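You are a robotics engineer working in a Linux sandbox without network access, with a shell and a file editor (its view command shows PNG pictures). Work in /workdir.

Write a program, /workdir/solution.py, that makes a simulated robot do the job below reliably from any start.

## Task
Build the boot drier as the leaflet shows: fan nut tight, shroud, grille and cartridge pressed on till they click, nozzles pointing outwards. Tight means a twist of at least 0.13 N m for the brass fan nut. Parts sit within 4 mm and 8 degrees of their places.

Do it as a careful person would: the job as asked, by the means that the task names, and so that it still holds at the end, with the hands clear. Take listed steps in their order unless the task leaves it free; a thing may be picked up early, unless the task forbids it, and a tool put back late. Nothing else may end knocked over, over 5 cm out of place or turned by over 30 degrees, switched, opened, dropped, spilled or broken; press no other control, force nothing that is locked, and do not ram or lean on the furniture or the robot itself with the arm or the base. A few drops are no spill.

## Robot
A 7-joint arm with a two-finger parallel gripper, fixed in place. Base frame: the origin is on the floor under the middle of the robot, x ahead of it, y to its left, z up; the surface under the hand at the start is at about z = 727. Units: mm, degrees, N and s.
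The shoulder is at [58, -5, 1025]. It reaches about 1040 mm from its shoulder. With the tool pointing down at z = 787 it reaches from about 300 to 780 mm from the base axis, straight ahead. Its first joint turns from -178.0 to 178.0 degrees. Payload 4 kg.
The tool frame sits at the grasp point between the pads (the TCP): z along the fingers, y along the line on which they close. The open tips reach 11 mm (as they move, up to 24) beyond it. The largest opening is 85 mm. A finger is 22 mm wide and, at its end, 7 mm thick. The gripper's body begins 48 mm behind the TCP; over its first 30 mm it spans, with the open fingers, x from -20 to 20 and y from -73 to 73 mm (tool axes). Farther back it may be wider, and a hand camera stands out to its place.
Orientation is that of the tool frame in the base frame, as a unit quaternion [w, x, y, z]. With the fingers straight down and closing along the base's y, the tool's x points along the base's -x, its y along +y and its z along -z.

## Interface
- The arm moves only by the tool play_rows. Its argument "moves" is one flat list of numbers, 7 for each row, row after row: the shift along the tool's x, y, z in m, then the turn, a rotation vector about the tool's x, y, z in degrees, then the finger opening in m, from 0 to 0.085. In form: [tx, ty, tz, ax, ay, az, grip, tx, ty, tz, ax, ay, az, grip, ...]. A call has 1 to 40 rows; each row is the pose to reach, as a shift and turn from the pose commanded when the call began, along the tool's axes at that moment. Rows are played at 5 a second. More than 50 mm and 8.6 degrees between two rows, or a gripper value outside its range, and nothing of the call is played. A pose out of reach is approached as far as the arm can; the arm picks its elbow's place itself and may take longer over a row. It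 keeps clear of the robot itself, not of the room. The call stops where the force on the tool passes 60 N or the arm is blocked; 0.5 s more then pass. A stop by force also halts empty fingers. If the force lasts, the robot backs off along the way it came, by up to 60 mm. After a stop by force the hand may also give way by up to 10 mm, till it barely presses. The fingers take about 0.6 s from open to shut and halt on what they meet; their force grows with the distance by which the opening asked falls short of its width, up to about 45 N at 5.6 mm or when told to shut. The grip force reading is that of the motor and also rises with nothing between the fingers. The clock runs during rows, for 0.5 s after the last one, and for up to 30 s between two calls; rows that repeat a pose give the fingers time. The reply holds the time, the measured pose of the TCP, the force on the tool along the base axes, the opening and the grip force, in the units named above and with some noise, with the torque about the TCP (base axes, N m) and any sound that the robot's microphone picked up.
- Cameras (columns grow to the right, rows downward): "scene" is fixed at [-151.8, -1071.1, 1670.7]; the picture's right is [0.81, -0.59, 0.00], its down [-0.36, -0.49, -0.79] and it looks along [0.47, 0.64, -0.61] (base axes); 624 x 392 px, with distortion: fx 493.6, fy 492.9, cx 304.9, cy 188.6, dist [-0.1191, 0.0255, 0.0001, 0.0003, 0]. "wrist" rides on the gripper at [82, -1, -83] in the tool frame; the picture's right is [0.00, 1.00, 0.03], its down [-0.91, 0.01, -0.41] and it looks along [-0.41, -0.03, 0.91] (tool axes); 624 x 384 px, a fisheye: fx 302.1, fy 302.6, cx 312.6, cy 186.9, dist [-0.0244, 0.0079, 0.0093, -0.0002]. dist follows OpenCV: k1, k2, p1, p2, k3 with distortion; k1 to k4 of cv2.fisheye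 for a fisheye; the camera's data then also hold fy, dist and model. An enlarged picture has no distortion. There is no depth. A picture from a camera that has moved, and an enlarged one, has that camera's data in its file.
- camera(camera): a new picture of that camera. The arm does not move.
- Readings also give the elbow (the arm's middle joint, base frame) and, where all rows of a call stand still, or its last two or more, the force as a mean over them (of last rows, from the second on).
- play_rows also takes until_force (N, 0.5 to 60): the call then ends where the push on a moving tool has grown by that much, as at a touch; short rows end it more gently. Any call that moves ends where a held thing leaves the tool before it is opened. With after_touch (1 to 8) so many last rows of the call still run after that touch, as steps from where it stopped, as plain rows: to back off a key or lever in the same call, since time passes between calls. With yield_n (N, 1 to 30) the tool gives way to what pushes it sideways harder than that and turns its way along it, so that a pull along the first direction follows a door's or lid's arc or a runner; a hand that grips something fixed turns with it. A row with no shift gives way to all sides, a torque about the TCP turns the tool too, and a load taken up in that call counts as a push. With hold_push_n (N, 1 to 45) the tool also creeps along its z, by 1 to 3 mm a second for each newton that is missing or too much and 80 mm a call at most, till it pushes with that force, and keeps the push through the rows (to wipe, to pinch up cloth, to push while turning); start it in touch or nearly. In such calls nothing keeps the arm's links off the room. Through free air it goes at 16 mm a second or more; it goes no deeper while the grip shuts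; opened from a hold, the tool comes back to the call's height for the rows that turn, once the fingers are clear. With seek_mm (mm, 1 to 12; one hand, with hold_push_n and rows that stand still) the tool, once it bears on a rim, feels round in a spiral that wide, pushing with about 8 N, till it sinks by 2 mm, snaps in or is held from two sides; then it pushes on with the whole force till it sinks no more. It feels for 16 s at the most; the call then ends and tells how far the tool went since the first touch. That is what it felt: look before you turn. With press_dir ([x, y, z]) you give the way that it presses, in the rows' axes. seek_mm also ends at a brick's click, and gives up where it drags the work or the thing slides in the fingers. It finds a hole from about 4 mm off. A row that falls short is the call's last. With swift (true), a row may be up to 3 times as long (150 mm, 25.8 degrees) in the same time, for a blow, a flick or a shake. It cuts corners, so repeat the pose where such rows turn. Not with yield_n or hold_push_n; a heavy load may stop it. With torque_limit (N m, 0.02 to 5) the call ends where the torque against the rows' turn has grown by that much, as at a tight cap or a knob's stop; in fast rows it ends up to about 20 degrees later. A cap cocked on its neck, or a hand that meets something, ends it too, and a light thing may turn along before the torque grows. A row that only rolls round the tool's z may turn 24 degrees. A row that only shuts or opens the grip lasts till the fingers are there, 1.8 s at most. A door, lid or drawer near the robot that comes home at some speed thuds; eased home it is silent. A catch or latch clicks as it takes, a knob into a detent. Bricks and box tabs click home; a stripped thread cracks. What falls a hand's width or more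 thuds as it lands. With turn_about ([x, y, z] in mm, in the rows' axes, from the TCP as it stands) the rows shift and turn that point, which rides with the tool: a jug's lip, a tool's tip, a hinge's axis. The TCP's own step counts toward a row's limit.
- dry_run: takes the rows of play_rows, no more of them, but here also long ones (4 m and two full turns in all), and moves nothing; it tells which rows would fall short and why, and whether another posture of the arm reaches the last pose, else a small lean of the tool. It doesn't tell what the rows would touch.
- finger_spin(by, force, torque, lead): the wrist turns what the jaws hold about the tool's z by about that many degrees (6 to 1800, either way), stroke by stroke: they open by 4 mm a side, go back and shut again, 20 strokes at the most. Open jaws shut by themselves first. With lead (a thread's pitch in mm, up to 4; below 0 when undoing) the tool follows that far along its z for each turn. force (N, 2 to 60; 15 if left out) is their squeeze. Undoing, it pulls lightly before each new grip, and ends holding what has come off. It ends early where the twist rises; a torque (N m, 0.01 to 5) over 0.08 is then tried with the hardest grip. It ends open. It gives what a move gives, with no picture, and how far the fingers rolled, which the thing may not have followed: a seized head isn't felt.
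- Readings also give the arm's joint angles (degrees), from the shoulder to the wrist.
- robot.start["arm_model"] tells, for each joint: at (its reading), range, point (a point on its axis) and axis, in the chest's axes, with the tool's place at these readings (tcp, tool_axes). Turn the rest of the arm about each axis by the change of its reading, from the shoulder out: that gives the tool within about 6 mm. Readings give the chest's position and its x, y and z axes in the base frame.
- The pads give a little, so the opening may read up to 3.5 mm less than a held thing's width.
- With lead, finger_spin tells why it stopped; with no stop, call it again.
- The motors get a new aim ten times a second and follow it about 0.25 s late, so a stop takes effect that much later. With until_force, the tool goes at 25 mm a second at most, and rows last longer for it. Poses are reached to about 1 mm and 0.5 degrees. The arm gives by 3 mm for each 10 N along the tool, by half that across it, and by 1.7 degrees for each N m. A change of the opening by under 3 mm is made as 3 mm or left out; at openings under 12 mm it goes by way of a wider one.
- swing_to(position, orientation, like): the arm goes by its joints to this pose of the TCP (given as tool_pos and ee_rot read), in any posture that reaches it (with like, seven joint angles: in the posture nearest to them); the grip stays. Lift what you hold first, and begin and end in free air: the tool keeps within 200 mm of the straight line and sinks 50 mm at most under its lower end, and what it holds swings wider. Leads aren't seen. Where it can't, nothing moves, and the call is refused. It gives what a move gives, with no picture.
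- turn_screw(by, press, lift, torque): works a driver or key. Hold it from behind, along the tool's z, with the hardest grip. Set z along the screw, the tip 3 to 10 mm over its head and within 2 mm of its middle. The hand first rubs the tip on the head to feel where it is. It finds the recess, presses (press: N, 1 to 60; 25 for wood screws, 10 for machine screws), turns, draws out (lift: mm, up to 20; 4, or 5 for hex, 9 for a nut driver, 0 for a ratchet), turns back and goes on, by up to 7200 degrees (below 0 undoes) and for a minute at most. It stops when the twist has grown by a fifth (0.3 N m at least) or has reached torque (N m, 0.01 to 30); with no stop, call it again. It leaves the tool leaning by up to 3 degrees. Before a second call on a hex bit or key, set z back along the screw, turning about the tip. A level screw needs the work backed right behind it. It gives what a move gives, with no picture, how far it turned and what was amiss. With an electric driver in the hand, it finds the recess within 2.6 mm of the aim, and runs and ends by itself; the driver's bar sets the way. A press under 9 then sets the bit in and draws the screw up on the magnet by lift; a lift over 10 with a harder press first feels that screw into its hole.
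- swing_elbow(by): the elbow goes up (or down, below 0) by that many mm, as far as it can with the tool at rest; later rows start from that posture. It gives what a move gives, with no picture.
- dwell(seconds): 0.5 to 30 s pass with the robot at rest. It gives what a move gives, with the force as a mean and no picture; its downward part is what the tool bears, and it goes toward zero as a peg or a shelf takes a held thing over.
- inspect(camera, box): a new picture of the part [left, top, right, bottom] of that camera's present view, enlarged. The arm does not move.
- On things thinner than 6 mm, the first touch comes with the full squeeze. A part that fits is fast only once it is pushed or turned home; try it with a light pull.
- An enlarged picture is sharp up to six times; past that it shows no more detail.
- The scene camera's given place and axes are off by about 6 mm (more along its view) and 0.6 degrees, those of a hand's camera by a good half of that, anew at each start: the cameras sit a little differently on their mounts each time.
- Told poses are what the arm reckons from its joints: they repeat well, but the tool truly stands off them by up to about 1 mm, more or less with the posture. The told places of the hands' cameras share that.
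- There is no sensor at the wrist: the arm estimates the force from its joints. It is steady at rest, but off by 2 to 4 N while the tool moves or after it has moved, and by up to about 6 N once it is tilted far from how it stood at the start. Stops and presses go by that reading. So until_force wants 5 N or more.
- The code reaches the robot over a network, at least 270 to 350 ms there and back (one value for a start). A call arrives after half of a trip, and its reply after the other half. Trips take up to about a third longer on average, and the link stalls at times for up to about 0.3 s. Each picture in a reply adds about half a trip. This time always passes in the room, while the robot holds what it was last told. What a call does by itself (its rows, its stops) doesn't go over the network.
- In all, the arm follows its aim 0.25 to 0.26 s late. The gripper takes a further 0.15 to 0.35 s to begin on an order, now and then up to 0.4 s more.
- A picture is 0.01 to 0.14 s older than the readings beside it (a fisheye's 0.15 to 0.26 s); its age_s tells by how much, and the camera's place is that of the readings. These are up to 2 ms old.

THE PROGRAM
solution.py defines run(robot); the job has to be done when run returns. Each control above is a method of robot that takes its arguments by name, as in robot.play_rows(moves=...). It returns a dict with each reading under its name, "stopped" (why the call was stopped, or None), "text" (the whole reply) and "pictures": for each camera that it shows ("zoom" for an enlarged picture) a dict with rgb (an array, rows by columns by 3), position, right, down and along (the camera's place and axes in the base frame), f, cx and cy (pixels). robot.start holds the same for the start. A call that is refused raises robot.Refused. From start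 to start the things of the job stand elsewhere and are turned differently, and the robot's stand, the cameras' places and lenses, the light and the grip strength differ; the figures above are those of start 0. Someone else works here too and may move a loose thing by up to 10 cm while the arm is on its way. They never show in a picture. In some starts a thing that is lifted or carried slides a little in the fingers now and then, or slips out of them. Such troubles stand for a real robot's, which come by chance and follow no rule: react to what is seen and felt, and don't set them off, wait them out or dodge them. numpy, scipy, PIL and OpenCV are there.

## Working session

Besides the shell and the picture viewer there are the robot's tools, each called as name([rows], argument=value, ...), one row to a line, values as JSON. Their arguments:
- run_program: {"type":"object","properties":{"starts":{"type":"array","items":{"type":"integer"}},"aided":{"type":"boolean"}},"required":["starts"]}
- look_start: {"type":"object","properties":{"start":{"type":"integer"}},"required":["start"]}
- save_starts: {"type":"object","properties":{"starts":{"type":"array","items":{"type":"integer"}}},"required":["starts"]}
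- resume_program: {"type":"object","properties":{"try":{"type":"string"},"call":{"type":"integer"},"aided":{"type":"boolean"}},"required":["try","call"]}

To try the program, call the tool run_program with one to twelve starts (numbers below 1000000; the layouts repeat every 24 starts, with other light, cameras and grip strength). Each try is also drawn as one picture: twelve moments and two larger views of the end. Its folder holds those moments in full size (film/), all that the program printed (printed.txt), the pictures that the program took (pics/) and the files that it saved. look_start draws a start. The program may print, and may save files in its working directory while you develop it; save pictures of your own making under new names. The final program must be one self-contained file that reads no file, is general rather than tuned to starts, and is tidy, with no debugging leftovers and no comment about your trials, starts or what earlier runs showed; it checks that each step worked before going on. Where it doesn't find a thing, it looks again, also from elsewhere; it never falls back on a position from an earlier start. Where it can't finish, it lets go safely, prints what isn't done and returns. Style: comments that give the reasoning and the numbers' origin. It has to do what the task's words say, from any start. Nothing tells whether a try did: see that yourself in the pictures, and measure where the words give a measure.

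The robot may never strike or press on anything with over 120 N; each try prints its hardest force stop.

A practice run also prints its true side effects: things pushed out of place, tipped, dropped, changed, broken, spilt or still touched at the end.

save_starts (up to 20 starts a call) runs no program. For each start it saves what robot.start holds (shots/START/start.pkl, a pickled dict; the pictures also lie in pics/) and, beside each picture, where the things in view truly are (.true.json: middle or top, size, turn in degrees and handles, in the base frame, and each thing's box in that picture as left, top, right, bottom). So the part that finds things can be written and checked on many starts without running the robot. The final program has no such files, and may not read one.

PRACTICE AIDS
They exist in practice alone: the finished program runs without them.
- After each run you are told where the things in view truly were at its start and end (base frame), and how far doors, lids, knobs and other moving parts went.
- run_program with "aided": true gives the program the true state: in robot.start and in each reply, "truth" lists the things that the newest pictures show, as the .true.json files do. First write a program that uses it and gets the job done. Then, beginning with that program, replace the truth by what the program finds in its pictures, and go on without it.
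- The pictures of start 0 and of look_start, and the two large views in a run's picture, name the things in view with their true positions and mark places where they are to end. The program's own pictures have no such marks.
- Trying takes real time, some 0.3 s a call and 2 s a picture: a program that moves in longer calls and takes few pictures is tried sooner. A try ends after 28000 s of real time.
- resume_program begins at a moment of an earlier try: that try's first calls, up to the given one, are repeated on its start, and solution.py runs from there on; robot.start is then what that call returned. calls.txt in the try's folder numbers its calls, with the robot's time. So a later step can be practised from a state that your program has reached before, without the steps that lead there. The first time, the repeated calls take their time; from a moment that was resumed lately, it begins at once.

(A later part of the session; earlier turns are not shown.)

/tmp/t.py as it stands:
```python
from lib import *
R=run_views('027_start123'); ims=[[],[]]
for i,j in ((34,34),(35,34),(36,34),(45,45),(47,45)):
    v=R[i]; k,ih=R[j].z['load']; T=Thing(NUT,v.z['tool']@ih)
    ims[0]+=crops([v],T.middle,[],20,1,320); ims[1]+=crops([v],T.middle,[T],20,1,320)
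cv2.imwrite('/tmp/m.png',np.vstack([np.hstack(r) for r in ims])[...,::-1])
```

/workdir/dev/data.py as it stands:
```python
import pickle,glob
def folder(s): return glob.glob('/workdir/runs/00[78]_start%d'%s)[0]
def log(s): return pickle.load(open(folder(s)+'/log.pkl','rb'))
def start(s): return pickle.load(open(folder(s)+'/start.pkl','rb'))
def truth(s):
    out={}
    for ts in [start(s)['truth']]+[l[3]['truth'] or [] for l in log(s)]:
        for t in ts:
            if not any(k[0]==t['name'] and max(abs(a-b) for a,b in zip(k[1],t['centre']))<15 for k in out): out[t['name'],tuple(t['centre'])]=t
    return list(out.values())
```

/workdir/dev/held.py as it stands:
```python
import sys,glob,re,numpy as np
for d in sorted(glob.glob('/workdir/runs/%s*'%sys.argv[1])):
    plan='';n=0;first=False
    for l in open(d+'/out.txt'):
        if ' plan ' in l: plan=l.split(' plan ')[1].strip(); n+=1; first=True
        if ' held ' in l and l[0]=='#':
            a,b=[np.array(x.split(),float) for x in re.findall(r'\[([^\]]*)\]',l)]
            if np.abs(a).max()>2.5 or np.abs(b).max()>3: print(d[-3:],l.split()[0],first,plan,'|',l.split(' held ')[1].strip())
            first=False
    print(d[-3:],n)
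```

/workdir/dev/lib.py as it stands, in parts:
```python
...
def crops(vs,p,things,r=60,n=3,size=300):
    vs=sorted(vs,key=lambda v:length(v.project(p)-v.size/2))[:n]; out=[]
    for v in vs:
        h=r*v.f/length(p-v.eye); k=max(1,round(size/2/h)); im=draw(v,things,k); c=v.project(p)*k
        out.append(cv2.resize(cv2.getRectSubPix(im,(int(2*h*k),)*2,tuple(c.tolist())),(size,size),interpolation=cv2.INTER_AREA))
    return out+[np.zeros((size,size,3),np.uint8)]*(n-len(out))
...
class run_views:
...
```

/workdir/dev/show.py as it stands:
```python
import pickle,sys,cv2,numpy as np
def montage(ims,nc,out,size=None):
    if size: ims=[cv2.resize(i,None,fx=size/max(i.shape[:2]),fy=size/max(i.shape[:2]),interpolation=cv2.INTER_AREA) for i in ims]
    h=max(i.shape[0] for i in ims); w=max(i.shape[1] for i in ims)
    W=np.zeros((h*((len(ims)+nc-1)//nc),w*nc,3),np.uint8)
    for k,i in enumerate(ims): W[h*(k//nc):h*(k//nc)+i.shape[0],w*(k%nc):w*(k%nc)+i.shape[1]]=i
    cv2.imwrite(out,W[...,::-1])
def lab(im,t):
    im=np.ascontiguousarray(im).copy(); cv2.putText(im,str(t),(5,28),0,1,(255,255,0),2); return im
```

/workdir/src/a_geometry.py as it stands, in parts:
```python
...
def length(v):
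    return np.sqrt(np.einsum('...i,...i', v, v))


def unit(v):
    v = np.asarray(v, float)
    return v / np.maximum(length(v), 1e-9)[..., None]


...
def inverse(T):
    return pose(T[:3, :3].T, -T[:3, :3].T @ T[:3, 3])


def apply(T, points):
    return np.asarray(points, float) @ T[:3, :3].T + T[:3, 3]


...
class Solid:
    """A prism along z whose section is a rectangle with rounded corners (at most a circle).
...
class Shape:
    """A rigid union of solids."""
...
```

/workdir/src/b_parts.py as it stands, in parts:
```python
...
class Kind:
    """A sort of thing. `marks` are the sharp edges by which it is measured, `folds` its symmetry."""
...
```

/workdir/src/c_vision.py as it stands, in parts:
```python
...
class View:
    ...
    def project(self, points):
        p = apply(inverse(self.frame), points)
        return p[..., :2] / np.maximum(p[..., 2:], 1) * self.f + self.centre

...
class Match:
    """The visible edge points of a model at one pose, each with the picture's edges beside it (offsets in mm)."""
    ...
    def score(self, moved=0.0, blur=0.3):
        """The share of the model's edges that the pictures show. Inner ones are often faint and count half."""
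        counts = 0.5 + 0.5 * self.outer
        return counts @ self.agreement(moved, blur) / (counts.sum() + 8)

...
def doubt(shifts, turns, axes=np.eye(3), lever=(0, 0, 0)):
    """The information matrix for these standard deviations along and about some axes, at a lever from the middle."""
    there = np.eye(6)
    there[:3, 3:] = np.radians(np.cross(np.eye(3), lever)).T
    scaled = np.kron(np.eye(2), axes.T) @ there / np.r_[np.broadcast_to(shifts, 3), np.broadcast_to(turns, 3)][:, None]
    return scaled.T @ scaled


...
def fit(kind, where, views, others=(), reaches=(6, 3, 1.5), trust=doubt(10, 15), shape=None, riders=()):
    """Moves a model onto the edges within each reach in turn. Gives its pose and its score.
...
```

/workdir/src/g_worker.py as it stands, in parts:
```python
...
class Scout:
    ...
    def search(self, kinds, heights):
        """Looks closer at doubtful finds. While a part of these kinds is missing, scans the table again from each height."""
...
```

View /tmp/m.png

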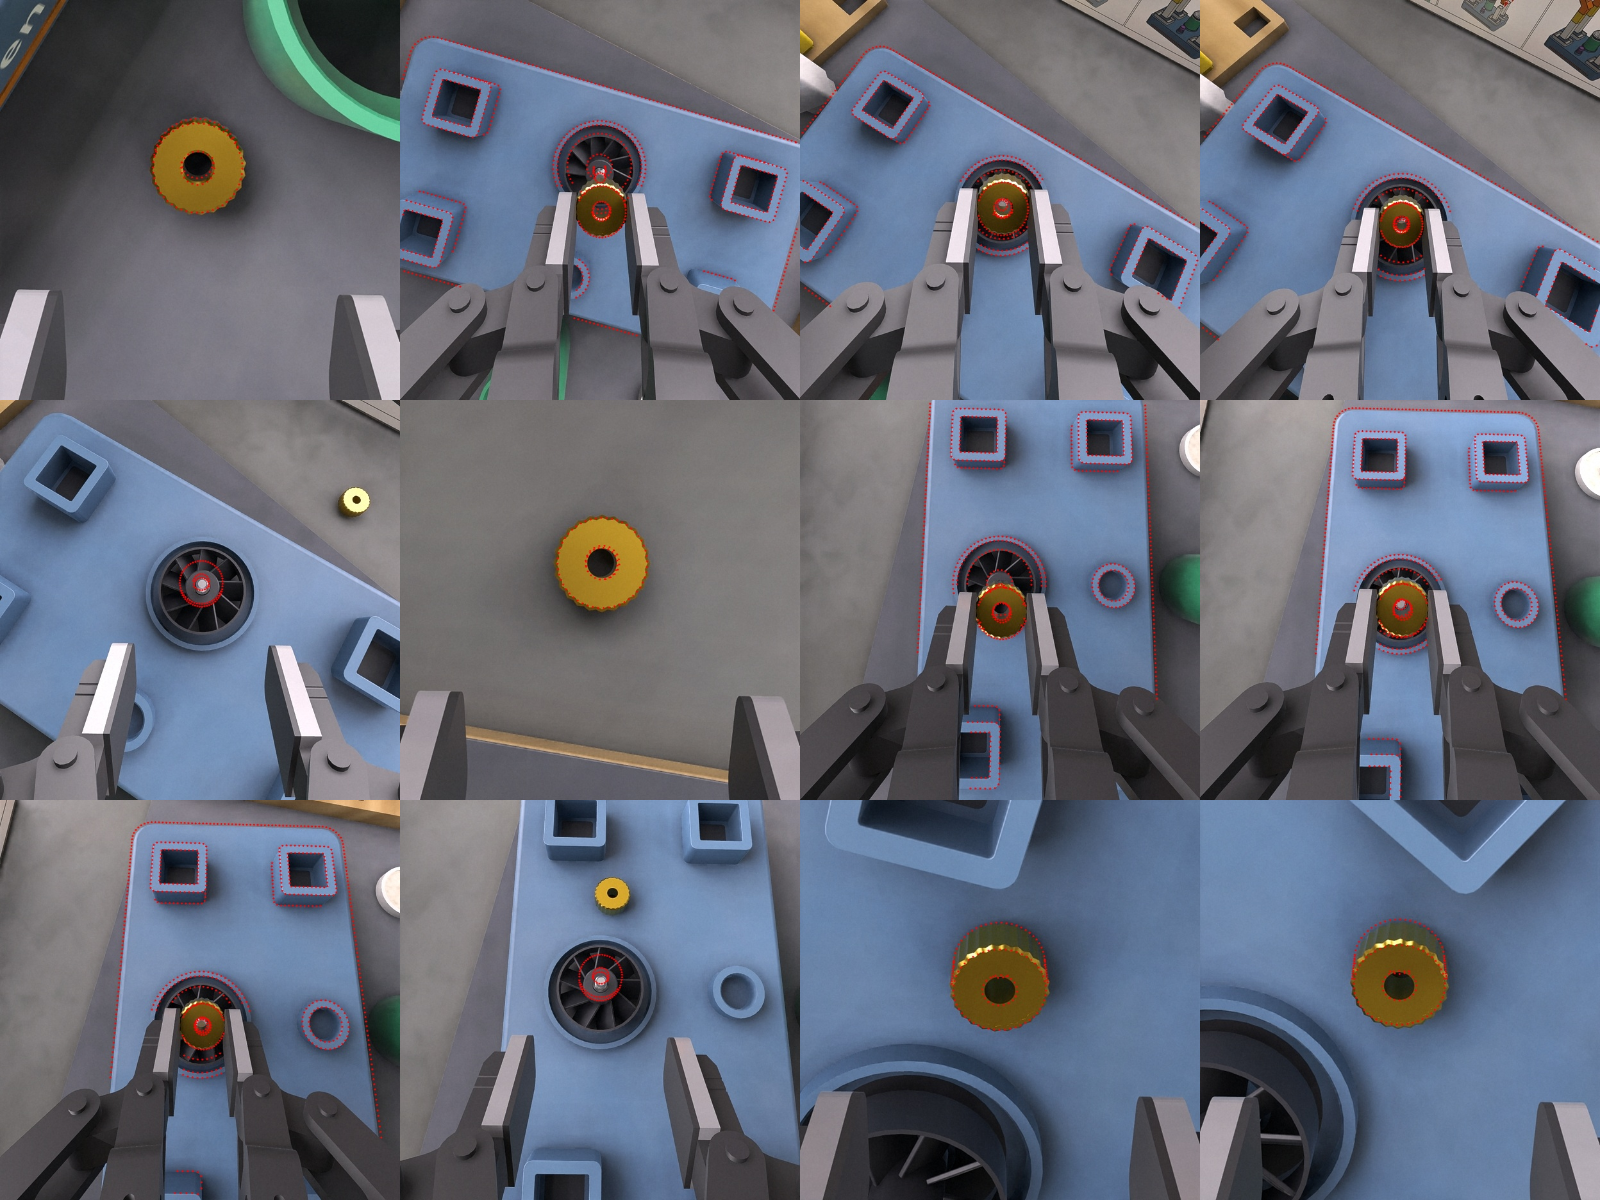

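```bash
cd /workdir/dev && cp /tmp/t.py tt.py && python tt.py; python held.py 02[147] | grep -v -E "^[0-9t]+ [0-9]+$" | cut -c1-200
```

```text
100 #695 True nozzle 5.09 32 52.45 52.92 54 54 short duct | 0.74 0.74 [ 0.72 -0.08 -0.56] [ 0.16 -3.78 -0.48]
100 #861 True nozzle 3.85 34 44.34 44.88 56 56 short duct | 0.61 0.61 [-2.   -0.2  -3.17] [ 0.01 -2.86 -0.09]
101 #142 True fan nut 0.6 21.5 2.55 6.72 44 44 base | 0.5 0.63 [-1.51 -0.    0.5 ] [ 0.3  -6.01 -0.03]
101 #221 True fan nut 0.56 21.5 1.67 6.7 44 44 base | 0.39 0.51 [-2.56 -0.17  0.82] [ 0.13 -9.18 -0.  ]
101 #887 False nozzle 2.35 34 29.24 29.4 56 56 long duct | 0.39 0.5 [1.57 0.09 1.55] [-0.55  4.63 -0.76]
101 #940 True nozzle 3.98 32 45.19 45.04 54 54 mat | 0.23 0.64 [-0.11  0.36 -2.16] [-0.43 -5.44  0.34]
101 #968 True nozzle 3.98 32 45.1 45.04 54 54 mat | 0.33 0.58 [-0.76  0.04 -2.18] [-0.38 -5.57  0.47]
101 #998 True nozzle 3.61 34 37.3 37.46 56 56 mat | 0.61 0.74 [ 3.28 -0.09 -3.57] [ 0.34  4.01 -0.35]
101 #1031 True nozzle 2.03 34 22.03 22.45 56 56 mat | 0.49 0.49 [ 2.96 -0.04 -2.03] [0.39 3.31 0.09]
101 #1088 True nozzle 1.45 34 14.83 14.95 56 56 mat | 0.57 0.68 [ 4.53  0.03 -2.44] [ 0.21  4.77 -0.03]
102 #287 True shroud 0.63 58 7.46 7.42 80 80 base | 0.48 0.48 [ 0.05  0.42 -3.85] [ 0.03 -1.41 -0.01]
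102 #469 True drip dish 0.55 58 0.17 0.09 80 80 base | 0.75 0.75 [0.3  0.77 5.24] [ 0.22 -0.59 -0.01]
102 #817 True nozzle 2.32 34 27.1 30.08 56 56 short duct | 0.32 0.72 [5.41 0.65 8.37] [-0.11  2.84  0.02]
102 #874 True nozzle 3.86 32 29.05 52.07 54 54 short duct | 0.18 0.62 [-5.29  1.07 -3.84] [-0.61 -9.94  0.09]
104 #603 False drip dish 0.57 58 0.32 3.52 80 80 base | 0.78 0.78 [ 0.51 -0.1   5.73] [ 0.02 -0.06 -0.03]
104 #920 True nozzle 4.53 34 3.47 0.04 56 56 mat | 0.53 0.65 [ 2.34 -0.42  2.2 ] [ 0.25  3.46 -0.18]
104 #948 True nozzle 5.38 34 0.4 0.04 56 56 mat | 0.6 0.72 [ 3.52 -0.37 -0.75] [ 0.39  4.87 -0.15]
104 #1014 False nozzle 5.83 34 35.46 29.99 56 56 mat | 0.7 0.7 [2.6  0.19 1.66] [ 0.04  2.32 -0.01]
104 #1096 True nozzle 3.95 32 52.49 49.2 54 54 short duct | 0.24 0.45 [-2.8  -0.01 -5.08] [ 0.04 -7.32 -1.05]
104 #1170 True nozzle 3.93 32 52.47 48.79 54 54 short duct | 0.24 0.52 [-1.75 -0.21 -4.8 ] [-0.04 -8.23 -0.02]
104 #1245 True nozzle 4.7 34 0.38 0.08 56 56 mat | 0.58 0.69 [ 1.81 -0.05 -1.3 ] [-0.08  4.86  0.11]
104 #1325 True nozzle 4.03 32 52.6 48.65 54 54 short duct | 0.27 0.56 [-0.3  -0.12 -0.94] [ 0.36 -4.17 -0.67]
104 #1469 True nozzle 5.19 34 21.91 22.44 56 56 mat | 0.59 0.7 [ 3.03 -0.12 -2.67] [-0.06  4.52  0.09]
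104 #1497 True nozzle 6.85 34 0.32 0.07 56 56 mat | 0.58 0.7 [ 1.83  0.13 -0.78] [-0.18  4.81  0.04]
104 #1561 True nozzle 4.82 32 52.35 49.29 54 54 short duct | 0.55 0.55 [-0.18  0.17 -1.2 ] [ 0.52 -3.92 -0.7 ]
t98 #261 True shroud 0.55 58 0.1 0.07 80 80 base | 0.35 0.78 [-0.12  0.12  8.71] [ 0.16 -0.09 -0.01]
t98 #445 True drip dish 0.55 58 0.05 0.06 80 80 base | 0.41 0.78 [-0.13  0.14  8.07] [ 0.2  -0.35  0.05]
t98 #551 True long duct 0.6 32 7.52 7.42 54 54 base | 0.6 0.6 [-3.45 -0.72  1.24] [ 0.27 -1.95 -0.08]
t98 #555 False long duct 0.6 32 7.52 7.42 54 54 base | 0.62 0.72 [-1.93  0.53  5.92] [-0.29 -1.65 -0.18]
t98 #784 False nozzle 3.77 32 30.25 59.99 54 54 mat | 0.78 0.78 [-1.41  0.09 -0.82] [-0.07 -3.83 -0.16]
t98 #875 True nozzle 0.57 34 0.42 0.12 56 56 long duct | 0.61 0.61 [ 2.74 -0.35  0.19] [0.32 2.85 0.02]
t98 #931 True nozzle 3.39 32 30.04 59.98 54 54 mat | 0.1 0.76 [ 6.   -0.41 10.41] [-0.16 -0.06 -0.1 ]
t98 #957 True nozzle 3.65 32 45.08 44.98 54 54 mat | 0.7 0.7 [-0.42 -0.4  -1.57] [-0.37 -4.43  0.67]
108 #283 True shroud 1.55 58 0.14 0.11 80 80 base | 0.71 0.71 [-0.74 -0.43 -5.45] [ 0.07 -0.45  0.  ]
108 #534 True long duct 1.63 32 7.28 7.4 54 54 base | 0.53 0.72 [ 2.22 -0.92  5.83] [-0.09  1.91  0.79]
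108 #734 True nozzle 7.11 32 29.48 59.93 38 54 mat | 0.09 0.75 [ -3.29  -0.31 -13.44] [ -1.29 -45.35   0.29]
108 #781 True nozzle 6.07 32 29.69 59.93 54 54 mat | 0.78 0.78 [-1.09 -0.24 -1.34] [-0.13 -3.64 -0.01]
108 #918 True nozzle 8.35 25 26.36 68.82 47 47 short duct | 0.55 0.55 [ 3.75 -0.72  2.07] [-0.21  0.55 -0.21]
110 #591 True drip dish 1.69 58 9.42 14.95 80 80 base | 0.79 0.79 [ 1.84 -0.16  5.63] [-0.18 -0.55  0.08]
110 #655 True long duct 1.68 32 7.43 7.42 54 54 base | 0.69 0.69 [ 2.71 -0.03  3.07] [-0.08  1.7   0.07]
110 #796 True nozzle 3.71 34 19.54 22.54 56 56 long duct | 0.5 0.68 [-4.41  0.02  1.98] [-0.12 -3.81 -0.07]
110 #857 False nozzle 3.9 34 1.76 52.55 56 56 long duct | 0.44 0.76 [-5.31  0.18  3.26] [-0.01 -1.13  0.02]
110 #922 True nozzle 1.67 34 3.47 0.49 56 56 short duct | 0.68 0.68 [ 2.41 -0.11  1.93] [0.09 3.04 0.07]
113 #424 False cartridge 4.03 26 23.31 67.52 48 48 base | 0.43 0.8 [-0.97  0.02 -6.53] [ -0.04 -14.04  -0.13]
114 #138 True fan nut 2.03 21.5 11.12 14.94 44 44 base | 0.51 0.66 [-2.21 -0.45  2.4 ] [ 2.62 -4.57  0.4 ]
114 #492 True drip dish 1.55 58 0.2 0.09 80 80 base | 0.77 0.77 [ 0.   -0.42  5.  ] [-0.21 -0.25  0.1 ]
114 #630 False long duct 1.6 32 0.06 0.09 54 54 base | 0.73 0.73 [-0.54 -0.12  2.95] [-0.04 -0.58 -0.08]
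114 #695 True long duct 1.59 32 7.49 7.48 54 54 base | 0.7 0.7 [ 1.81 -0.11  2.54] [-0.06  1.56  0.01]
114 #931 True nozzle 7.55 32 29.94 60.06 54 54 mat | 0.13 0.59 [-6.72 -0.31 -0.85] [-0.02 -8.58 -0.14]
114 #989 False nozzle 3.19 34 25.02 30.19 56 56 short duct | 0.49 0.69 [ 4.65  0.08 -8.68] [-0.11  8.07 -0.53]
114 #1083 True nozzle 4.22 34 20.46 37.44 56 56 long duct | 0.29 0.68 [ 5.59 -0.32  2.6 ] [ 0.03  7.62 -0.17]
117 #464 True drip dish 1.55 58 0.51 0.09 80 80 base | 0.8 0.8 [-0.18  0.03  4.04] [-0.24 -0.3  -0.08]
117 #772 True nozzle 6.03 32 22.44 67.49 54 54 mat | 0.77 0.77 [-0.79 -0.24 -0.85] [-0.08 -3.23 -0.07]
119 #154 True fan nut 3.34 21.5 16.42 14.96 44 44 base | 0.33 0.5 [-5.2   0.27 -0.91] [ -0.92 -20.29  -0.44]
119 #162 False fan nut 3.34 21.5 16.42 14.96 44 44 base | 0.32 0.44 [-3.28 -0.32  3.2 ] [ 0.11 -8.22  0.06]
119 #829 True nozzle 8.51 25 22.15 72.84 47 47 short duct | 0.57 0.57 [-1.39 -0.19  2.94] [-0.1  -1.59 -0.08]
121 #319 True nozzle 1.83 34 12.14 15.0 56 56 mat | 0.36 0.66 [2.93 1.14 9.27] [-0.96  6.9  -0.14]
121 #411 True drip dish 7.13 3 21.24 17.76 13 9 base | 0.29 0.81 [2.48 0.4  7.27] [ 0.55  4.95 -0.36]
121 #613 True long duct 1.81 32 22.4 17.73 54 54 base | 0.15 0.47 [10.06 -0.19  8.42] [ 0.43 -1.59  0.05]
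121 #616 False long duct 1.81 32 22.4 17.73 54 54 base | 0.33 0.46 [105.36  -0.66 -57.3 ] [-0.09 78.29 -0.3 ]
121 #622 False long duct 1.81 32 22.4 17.73 54 54 base | 0.2 0.43 [ -21.49   -0.11 -116.52] [ 0.15 77.38  0.22]
121 #672 False long duct 4.99 32 7.78 81.57 54 54 base | 0.56 0.77 [-0.64  1.44  9.36] [-0.19  4.33 -0.54]
121 #722 True short duct 2.56 32 22.15 17.25 54 54 long duct | 0.58 0.58 [0.9  0.5  3.31] [0.1  2.97 0.03]
121 #778 True nozzle 6.4 32 52.17 47.28 54 54 long duct | 0.69 0.69 [ 0.17  0.83 -0.83] [ 0.22 -3.65 -0.39]
123 #141 True fan nut 3.88 21.5 22.57 22.46 44 44 base | 0.4 0.52 [-5.33 -0.63  0.98] [ -0.55 -15.93  -0.32]
123 #148 False fan nut 3.88 21.5 22.57 22.46 44 44 base | 0.46 0.57 [-2.16  0.19  4.08] [-0.44  3.29 -0.32]
123 #189 True fan nut 3.76 21.5 28.23 29.95 44 44 base | 0.35 0.5 [-3.8   0.08  0.75] [-0.07 -7.53 -0.05]
124 #512 True cartridge 4.45 26 38.44 52.51 48 48 base | 0.56 0.74 [0.61 0.66 2.82] [0.52 4.54 0.65]
124 #591 True drip dish 2.62 58 0.3 0.13 80 80 base | 0.79 0.79 [-0.02  1.46  2.38] [0.35 3.47 0.01]
124 #832 True nozzle 5.21 32 52.95 52.58 54 54 short duct | 0.73 0.73 [-0.18  1.83 -0.64] [-0.09 -3.53 -0.18]
124 #887 True nozzle 6.53 32 22.22 67.56 54 54 mat | 0.7 0.7 [-0.16  1.44 -1.62] [-0.01 -3.57  0.04]
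127 #252 True fan nut 2.09 21.5 8.46 14.88 44 44 base | 0.5 0.66 [-1.6  -0.49  1.58] [ 1.7  -7.52 -0.34]
127 #470 True cartridge 6.88 26 10.82 0.04 48 48 mat | 0.63 0.63 [-0.11 -0.47  2.83] [-0.   -1.    0.02]
127 #566 True drip dish 1.67 58 8.16 14.93 80 80 base | 0.82 0.82 [-0.44 -0.3   3.23] [-0.38  0.17 -0.07]
127 #724 True long duct 1.72 32 15.02 14.91 54 54 base | 0.65 0.65 [1.31 0.26 3.21] [-0.28  1.26 -0.03]
129 #489 True drip dish 1.6 58 0.23 1.03 80 80 base | 0.76 0.76 [ 0.17 -0.8   5.  ] [-0.16  0.14  0.06]
129 #493 False drip dish 1.6 58 0.23 1.03 80 80 base | 0.81 0.81 [-0.12  0.45  2.54] [-0.03  0.   -0.01]
133 #132 True fan nut 2.2 21.5 14.07 14.95 38 44 base | 0.27 0.53 [-1.61 -1.02 -4.03] [  0.01 -22.53   0.02]
133 #135 False fan nut 2.2 21.5 14.07 14.95 38 44 base | 0.39 0.53 [-5.84  0.4   7.04] [0.3  1.93 0.23]
133 #473 True drip dish 7.01 3 16.75 14.95 13 9 base | 0.79 0.79 [ 0.91 -0.53  5.59] [-1.12  2.47  0.28]
133 #626 True long duct 1.75 32 15.19 15.02 54 54 base | 0.76 0.76 [-3.5  -0.42  2.47] [-0.2  -1.92  0.07]
133 #675 True short duct 2.05 32 29.8 30.23 54 54 long duct | 0.31 0.52 [-23.94  -0.23   6.13] [  0.21 -14.71  -0.28]
133 #699 False short duct 2.05 32 29.8 30.23 54 54 long duct | 0.49 0.6 [5.46 2.73 7.17] [-2.28  7.17 -1.8 ]
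137 #737 True nozzle 7.06 32 52.28 52.29 54 54 long duct | 0.64 0.64 [-0.3   0.03 -0.57] [ 0.09 -3.57 -0.44]
```

View /tmp/m.png

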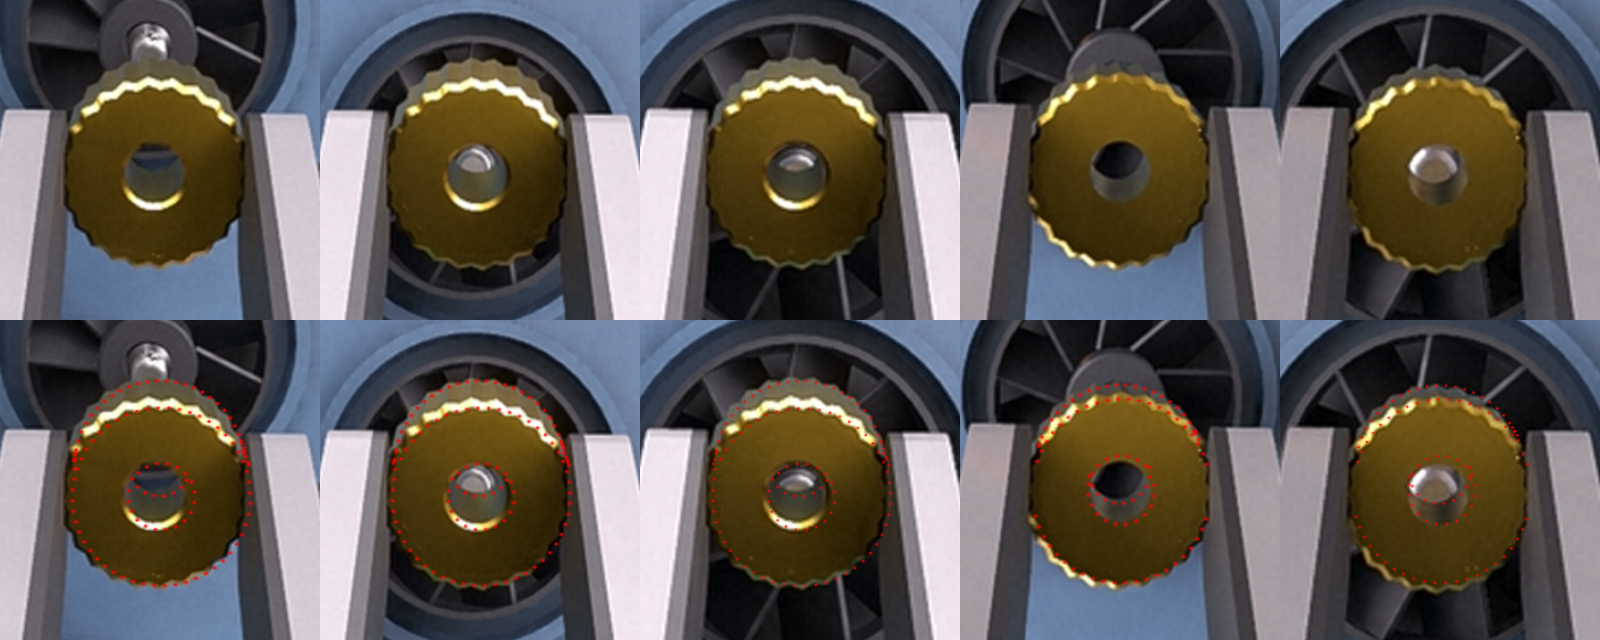

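```bash
cd /workdir/runs && grep -E "^#(6[01][0-9]|62[0-9]|6[3-6][0-9]) " 027_start121/out.txt | grep -v built | cut -c1-140; python -c "
import cv2,glob,numpy as np,re
a=[re.search(r' (\d\d\d)_seat',l)[1] for l in open('027_start121/out.txt') if re.match(r'#(613|616|622) .*_seat',l)]
fs=[glob.glob('027_start121/d%s*'%i)[0] for i in a]+[glob.glob('027_start133/d%03d*'%i)[0] for i in (66,67,68,69,70,72,73,82,84)]
ims=[cv2.resize(cv2.imread(f),(400,400)) for f in fs]
cv2.imwrite('/tmp/m.png',np.vstack([np.hstack(ims[i:i+4]) for i in (0,4,8)]))
"
```

```text
#600 1374s/1821 060_done v91 0.59 [-0.37 -1.41  0.01] [-0.74 -0.24 -0.51]
#600 1374s/1822 plan long duct 1.81 32 22.4 17.73 54 54 base
#605 1381s/1827 061_pick v92 0.72 [ 0.28  0.25 -0.  ] 0.1
#613 1398s/1847 held 0.15 0.47 [10.06 -0.19  8.42] [ 0.43 -1.59  0.05]
#613 1398s/1847 062_seat v93 0.57 [ 0.63 -0.03  0.  ] [-0.   0.  -0.2]
#616 1403s/1855 held 0.33 0.46 [105.36  -0.66 -57.3 ] [-0.09 78.29 -0.3 ]
#616 1403s/1855 063_seat v94 0.66 [-0.09 -0.05  0.  ] [-0.    0.    0.13]
#622 1419s/1884 held 0.2 0.43 [ -21.49   -0.11 -116.52] [ 0.15 77.38  0.22]
#622 1419s/1884 064_seat v95 0.52 [  3.51 -13.58  -0.01] [ 0.    0.   -0.61]
#640 1461s/1937 update 3 base 0.81 mat 0.68 sho 0.65 noz 0.65 MISSING []
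#640 1461s/1938 plan long duct 4.99 32 7.78 81.57 54 54 base
#646 1474s/1948 065_pick v99 0.78 [0.03 0.49 0.06] 0.36
#655 1496s/1977 held 0.56 0.56 [-1.25 -0.78 -0.47] [0.1  0.1  0.57]
#655 1496s/1977 066_seat v100 0.35 [-0.24 -0.63  0.  ] [ 0.  -0.   0.3]
#659 1503s/1987 held 0.56 0.56 [-0.47  0.04 -0.15] [ 0.32 -0.21 -0.15]
#659 1503s/1987 067_seat v101 0.57 [ 0.13 -0.18  0.  ] [0.   0.   0.19]
```

View /tmp/m.png

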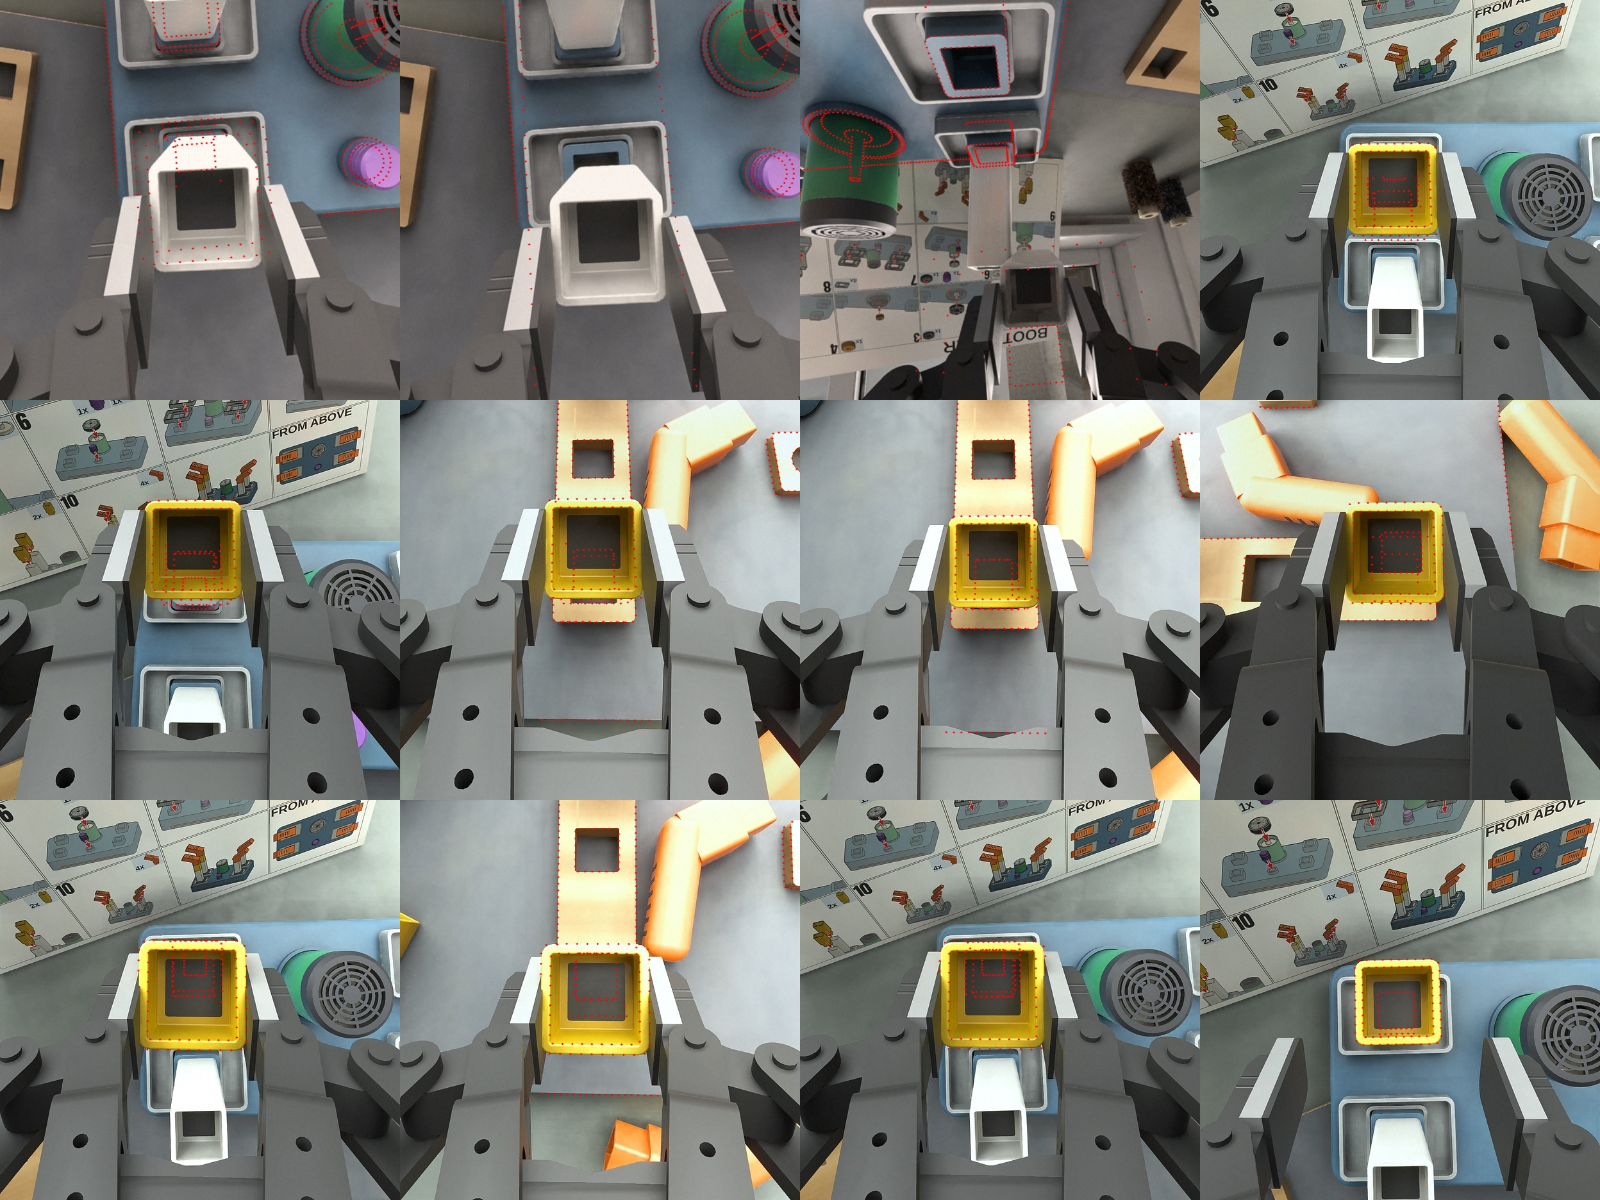

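```bash
cd /workdir && sed -n '/^class Solid/,$p' src/a_geometry.py; sed -n '270,400p' src/c_vision.py
```

```text
class Solid:
    """A prism along z whose section is a rectangle with rounded corners (at most a circle).

    It may have a bore of the same kind right through it. A soft one has all its edges rounded.
    `rims` names the edges that show in a picture: T and B are the outer ones at the top and the
    bottom, t and b those of the bore, S is the outline of the sides.
    """

    def __init__(self, size, low, high, corner=0.0, bore=0.0, bore_corner=0.0, rims='TBStb',
                 frame=np.eye(4), soft=False):
        self.half = np.r_[np.broadcast_to(size, 2), high - low] / 2
        self.corner, self.bore, self.bore_corner = corner, np.broadcast_to(bore, 2) / 2, bore_corner
        self.hollow = self.bore.any()
        self.rims, self.soft = rims, soft
        self.frame = frame @ shift(z=(low + high) / 2)
        self.into, self.radius = inverse(self.frame), np.linalg.norm(self.half)

    def own_distance(self, p):
        """Signed distance to the surface, for points in the solid's own frame."""
        def beyond(u, v):
            return np.hypot(np.maximum(u, 0), np.maximum(v, 0)) + np.minimum(np.maximum(u, v), 0)

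        x, y, z = np.abs(p[..., 0]), np.abs(p[..., 1]), np.abs(p[..., 2])
        core = beyond(x - self.half[0] + self.corner, y - self.half[1] + self.corner)
        if self.soft:
            return beyond(core, z - self.half[2] + self.corner) - self.corner
        side = core - self.corner
        if self.hollow:
            inner = self.bore - self.bore_corner
            side = np.maximum(side, self.bore_corner - beyond(x - inner[0], y - inner[1]))
        return beyond(side, z - self.half[2])

    def hides(self, points, eye, depth):
        """Which lines of sight from the points to the eye run more than `depth` into the solid."""
        p, eye = apply(self.into, points), apply(self.into, eye)
        way = unit(eye - p) + 1e-9
        half = self.half - depth
        a, b = (-half - p) / way, (half - p) / way
        enter = np.maximum(np.minimum(a, b).max(1), 0)
        leave = np.minimum(np.maximum(a, b).min(1), np.linalg.norm(eye - p, axis=1))
        hidden = leave > enter
        if hidden.any() and (self.corner or self.hollow):
            i = np.flatnonzero(hidden)
            s = enter[i, None] + (leave - enter)[i, None] * spaced(0, 1, 1 / (32 if self.hollow else 10))
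            hidden[i] = self.own_distance(p[i, None] + s[..., None] * way[i, None]).min(1) < -depth
        return hidden

    def edges(self, step):
        """Rows of point, tangent and radius: a rounded edge shows that far beside its axis."""
        rows = []
        for letter in '' if self.soft else self.rims.replace('S', ''):
            if letter in 'TB':
                p, t = outline(self.half[:2], self.corner, step)
            elif self.hollow:
                p, t = outline(self.bore, self.bore_corner, step)
            else:
                continue
            p[:, 2] = self.half[2] if letter in 'Tt' else -self.half[2]
            rows.append(np.c_[p, t, np.zeros(len(p))])
        core = self.half - self.corner * np.array([1, 1, self.soft])
        for axis in ((0, 1, 2) if self.soft else (2,)) if 'S' in self.rims else ():
            ends = [{-c, c} for c in core.round(6)]
            ends[axis] = spaced(-core[axis], core[axis], step)
            for sign in (1, -1) if self.corner else (1,):
                rows.append([[*p, *np.eye(3)[axis] * sign, self.corner] for p in itertools.product(*ends)])
        rows = np.vstack(rows) if rows else np.zeros((0, 7))
        return np.c_[apply(self.frame, rows[:, :3]), rows[:, 3:6] @ self.frame[:3, :3].T, rows[:, 6]]

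    def hull(self):
        """The corners of a convex body that is nowhere more than 0.2 mm smaller than the solid."""
        count, rings = int(1.5 + 1.5 * np.sqrt(self.corner)), []
        for angle in np.linspace(0, np.pi / 2, count) if self.soft else [0]:
            inward, downward = self.corner * (1 - np.cos(angle)), self.soft * self.corner * (1 - np.sin(angle))
            ring = polygon(self.half[:2] - inward, self.corner - inward, count)[:-1]
            rings += [np.c_[ring, np.full(len(ring), sign * (self.half[2] - downward))] for sign in (1, -1)]
        return apply(self.frame, np.vstack(rings))

    def skin(self, step):
        """Points on the outer surface."""
        ring = outline(self.half[:2], self.corner, step)[0]
        levels = np.linspace(-1, 1, int(2 * self.half[2] / step) + 2) * self.half[2]
        face = np.array(list(itertools.product(spaced(-self.half[0], self.half[0], step),
                                               spaced(-self.half[1], self.half[1], step), levels[[0, -1]])))
        p = np.vstack([ring + z * UP for z in levels] + [face[self.own_distance(face) < 0.01]])
        if self.soft:
            core = np.clip(p, self.corner - self.half, self.half - self.corner)
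            p = core + self.corner * unit(p - core)
        return apply(self.frame, p)


def cylinder(diameter, low, high, bore=0.0, **more):
    return Solid(diameter, low, high, diameter / 2, bore, bore / 2, **more)


class Shape:
    """A rigid union of solids."""

    def __init__(self, solids, step=3.0):
        self.solids = solids
        self.edges = np.vstack([s.edges(step) for s in solids])
        self.hulls = [s.hull() for s in solids]
        self.balls = np.array([[*s.frame[:3, 3], s.radius] for s in solids])
        skin = np.vstack([s.skin(2 * step) for s in solids])
        self.skin = skin[self.distance(skin) > -0.3]
        self.bounds = self.skin.min(0), self.skin.max(0)
        self.middle = np.mean(self.bounds, 0)
        self.corners = np.vstack(self.hulls)
        self.radius = np.linalg.norm(self.skin - self.middle, axis=1).max()

    def distance(self, points):
        return np.min([s.own_distance(apply(s.into, points)) for s in self.solids], 0)

    def hides(self, points, eye, depth=0.3):
        to_balls, hidden = self.balls[:, :3] - eye, np.zeros(len(points), bool)
        passes = np.sum(to_balls ** 2, 1) - (unit(points - eye) @ to_balls.T) ** 2 < self.balls[:, 3] ** 2
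        for solid, near in zip(self.solids, passes.T):
            near = near & ~hidden
            if solid.half.min() > depth and near.any():
                hidden[near] = solid.hides(points[near], eye, depth)
        return hidden

    def contour(self, eye):
        """Points and tangents of the edges that an eye sees, all in the shape's frame."""
        p, t, radius = self.edges[:, :3], self.edges[:, 3:6], self.edges[:, 6:]
        sight = eye - p
        sight -= t * np.sum(sight * t, 1, keepdims=True)
        across = np.linalg.norm(sight, axis=1, keepdims=True)
        sine = np.minimum(radius / np.maximum(across, 1e-6), 1)
        p = p + radius * (np.cross(t, unit(sight)) * np.sqrt(1 - sine ** 2) + unit(sight) * sine)
        # An edge that is seen nearly end on has no direction in the picture.
        seen = (np.linalg.norm(np.cross(t, unit(eye - p)), axis=1) > 0.15) & ~self.hides(p, eye)
        return p[seen], t[seen]
            view.frame = view.told @ error
    return error


@functools.lru_cache(None)
def templates(kind, lean):
    """The kind's outline from every side within `lean` of its top and at every roll, on a grid of cells.

    Gives a sparse matrix with one row for each, their rotations into the camera's axes, the size
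    of a cell and the number of cells from the middle to the border.
    """
    shape, count, side = kind.shape, 48, 14
    cell = shape.radius / (side - 1.5)
    turns, columns, runs = [], [], []
    for polar in np.arange(0, lean + 1, 15 if kind.folds == ROUND else 18):
        round_about = 360 / kind.folds if kind.folds else 0
        for azimuth in spaced(0, round_about, 20 / max(np.sin(np.radians(polar)), 0.01)):
            camera = shift(*shape.middle) @ turn(z=azimuth) @ turn(y=polar) @ shift(z=450) @ turn(x=180)
            p, t = shape.contour(camera[:3, 3])
            run = np.cumsum(length(np.cross(t, camera[:3, 2])))
            some = np.searchsorted(run, spaced(0, run[-1], run[-1] / count))
            a, b = ((q[:, 0] + 1j * q[:, 1]) * 450 / q[:, 2] / cell
                    for q in (apply(inverse(camera), p[some] + ahead * t[some]) for ahead in (0, 1)))
            for roll in spaced(0, 360, 10 if kind.folds else 10 / max(np.sin(np.radians(polar)), 0.01)):
                spin = np.exp(1j * np.radians(roll))
                x, y = (np.clip(np.round(part(a * spin)), -side, side) + side for part in (np.real, np.imag))
                way = np.round(np.angle((b - a) * spin) / np.pi * BINS) % BINS
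                columns.append((way * (2 * side + 1) + y) * (2 * side + 1) + x)
                turns.append((turn(z=roll) @ inverse(camera))[:3, :3])
                runs.append(run[-1])
    rows = np.repeat(np.arange(len(turns)), count)
    # A side with few edges is the more easily matched by chance, so it counts for less.
    worth = np.repeat((np.array(runs) / max(runs)) ** 0.3 / count, count).astype(np.float32)
    matrix = sparse.csr_matrix((worth, (rows, np.concatenate(columns).astype(int))),
                               (len(turns), BINS * (2 * side + 1) ** 2))
    return matrix, np.array(turns), cell, side


def loose_edges(view, colour, known):
    """Rays to both ends, and the strength, of each bit of edge in that colour which no known thing explains."""
    at, normal, strength = view.edgels
    x, y = at.astype(int).T
    strength = strength * cv2.dilate(view.likeness(colour), None, iterations=2)[y, x]
    explained = view.silhouettes(thing for thing in known if thing.kind not in (MAT, BASE, DISH))
    for thing in known:
        if view.covers(thing.middle, thing.kind.shape.radius):
            p, t = view.contour(thing.kind.shape, thing.pose, ())
            cv2.polylines(explained, np.round(view.project(np.stack([p - 2 * t, p + 2 * t], 1))).astype(np.int32), False, 1)
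    keep = (strength > 0.25) & (cv2.dilate(explained, None)[y, x] == 0)
    return view.rays(at[keep]), view.rays(at[keep] + normal[keep, ::-1] * (-1, 1)), strength[keep]


def match_tile(kind, lean, view, edges, middle):
    """The poses near a point at which the kind's outline suits the loose edges best, with their scores."""
    matrix, turns, cell, side = templates(kind, lean)
    distance = np.linalg.norm(middle - view.eye)
    axes = turn(*aligning(view.frame[:3, 2], middle - view.eye))[:3, :3] @ view.frame[:3, :3]
    width = TILE + 2 * side
    near = edges[0] @ axes[:, 2] > np.cos(0.72 * width * cell / distance)
    edges = [values[near] for values in edges]
    a, b = ((rays @ axes[:, :2]) / (rays @ axes[:, 2:]) * distance / cell for rays in edges[:2])
    index = np.round(a + width // 2).astype(int)
    inside = np.all((index >= 0) & (index < width), 1)
    way = np.round(np.arctan2(*(b - a)[inside].T[::-1]) / np.pi * BINS).astype(int) % BINS
    field = np.zeros((BINS, width, width), np.float32)
    np.maximum.at(field, (way, index[inside, 1], index[inside, 0]), edges[2][inside])
    if field.max(0).sum() < 35:
        return []
    # The templates are coarse, so an edge also counts a little in the next direction and the next cell.
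    for axis in range(3):
        field = np.maximum(field, 0.6 * ndimage.maximum_filter1d(field, 3, axis, mode='nearest' if axis else 'wrap'))
    # In a tangle of edges every outline finds some, so the tangle's own level is taken off.
    field -= 0.6 * ndimage.uniform_filter(field.mean(0), 5)
    windows = np.lib.stride_tricks.sliding_window_view(field, (TILE, TILE), (1, 2))
    scores = matrix @ windows.reshape(-1, TILE * TILE)
    cells, best = scores.argmax(1), scores.max(1)
    found = []
    for i in np.argsort(-best)[:25]:
        if best[i] > max(0.3, 0.75 * best.max()):
            place = middle + axes[:, :2] @ (np.array(divmod(cells[i], TILE)[::-1]) - TILE // 2) * cell
            found.append((best[i], pose(axes @ turns[i], place) @ shift(*-kind.shape.middle), view))
    return found


def proposals(kind, views, known, level, lean=180, within=lambda points: True):
    """Rough poses of a kind, best first, wherever the views show loose edges near a level."""
    found, stride, tiles = [], TILE * templates(kind, lean)[2], {}
    for view in views:
        edges = loose_edges(view, kind.colour, known)
        rays = edges[0][edges[0][:, 2] < -0.3]
        spots = view.eye + rays * (level - view.eye[2]) / rays[:, 2:]
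        spots = spots[np.broadcast_to(within(spots), len(spots))]
        around = [np.round(spots[:, :2] / stride + step) @ (1, 1j) for step in itertools.product((-0.3, 0.3), repeat=2)]
        for tile, count in zip(*np.unique(around, return_counts=True)):
            if count > 30:
                tiles.setdefault((tile.real * stride, tile.imag * stride, level), []).append((view, edges))
    for middle, seen in tiles.items():
        # The two views that have the tile nearest to their middle will do.
        for view, edges in sorted(seen, key=lambda s: length(s[0].project(middle) - s[0].size * (0.5, 0.45)))[:2]:
            found += match_tile(kind, lean, view, edges, np.array(middle))
    return sorted(found, key=lambda f: -f[0])


def difference(kind, A, B):
    """Distance and angle between two poses of a kind, but for its symmetry."""
    distance = np.linalg.norm(apply(A, kind.shape.middle) - apply(B, kind.shape.middle))
    if kind.folds == ROUND:
        return distance, angle_between(A[:3, 2], B[:3, 2])
    return distance, min(gap(A @ turn(z=360 * k / kind.folds), B)[1] for k in range(kind.folds))


def in_depth(kind, where, eye, views, others, span):
    """Slides a pose along the line of sight of the view that proposed it until the other views agree."""
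    match = Match(kind, where, views, others, 0.7 * span)
    way = unit(match.pivot - eye)
    blur = kind.shape.radius / 30 + 0.5
    score, depth = max((match.score(match.across @ way * depth, blur) - 0.02 * abs(depth) / span, depth)
                       for depth in spaced(-span, span, blur))
    return shift(*way * depth) @ where, score
```

```bash
cd /workdir/dev && cat > tt.py <<'EOF'
from lib import *
import re
ims=[]; ends=[]
for run in ('027_start133','027_start123','027_start127','027_start139'):
    R=run_views(run); c=[]
    for i,z in enumerate(R.Z):
        for k,(n,p,s,b) in enumerate(z['things']):
            if n in ('long duct','short duct','nozzle'):
                if z['load'] and z['load'][0]==k: p=z['tool']@z['load'][1]
                e=apply(inverse(p),z['frame'][:3,3]); q=apply(inverse(z['frame']),p[:3,3]); u=q[:2]/q[2]*z['f']
                if q[2]>0 and np.abs(u).max()<250 and unit(e)[2]<-0.45: c.append((unit(e)[2]*z['f']/length(e),i,n,p))
    seen={}
    for _,i,n,p in sorted(c,key=lambda x:x[0]):
        if seen.get(n,0)<1+(n=='short duct'): seen[n]=seen.get(n,0)+1; ims+=crops([R[i]],p[:3,3],[],35,1,300)
ims=(ims+[ims[0]*0]*15)[:15]
cv2.imwrite('/tmp/m.png',np.vstack([np.hstack(ims[i:i+5]) for i in (0,5,10)])[...,::-1])
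R=run_views('027_start133')
for n in ('long duct','short duct'):
  for i in (92,93,94,95,96,114,118,128,132,142):
    v=R[i]; c=[t for t in v.things if t.kind.name==n and length(v.project(t.middle)-312)<150]
    if not c or v.z['load']: continue
    t=c[0]; w,s=fit(t.kind,t.pose,[v],(),(4,2,1),doubt((3,3,.05),(.3,.3,3))); H=t.kind.height; out=[]
    for d in np.arange(16,26,1.):
        for a in np.arange(18,22,.4):
            sh=Shape([Solid(a,H-d-.1,H-d,.5,rims='T'),Solid(32,20,H,3,26.2,1,'')],1.5)
            out.append((Match(Kind('x',sh.solids,None,4,step=1.5),w,[v],(),1.5).score(),d,a))
    print(n,i,round(s,2),np.array(sorted(out)[::-1][:4]).ravel())
EOF
python tt.py
```

```text
long duct 92 0.7 [ 0.56 20.   19.6   0.56 21.   20.    0.54 21.   20.4   0.54 20.   20.  ]
long duct 95 0.71 [ 0.58 20.   20.    0.55 20.   19.6   0.55 21.   20.4   0.53 21.   20.  ]
short duct 96 0.55 [ 0.69 17.   19.6   0.68 16.   19.6   0.68 18.   19.6   0.65 16.   19.2 ]
short duct 114 0.62 [ 0.71 18.   19.6   0.7  19.   19.6   0.7  17.   19.6   0.7  20.   20.  ]
short duct 118 0.52 [ 0.68 21.   20.    0.68 22.   20.    0.67 23.   20.4   0.67 24.   20.4 ]
short duct 128 0.52 [ 0.71 17.   19.6   0.7  16.   19.6   0.68 18.   19.6   0.66 16.   19.2 ]
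short duct 132 0.37 [ 0.43 18.   20.    0.43 20.   20.    0.42 19.   20.    0.42 17.   20.  ]
short duct 142 0.55 [ 0.71 21.   20.    0.7  19.   19.6   0.7  20.   20.    0.69 22.   20.  ]
```

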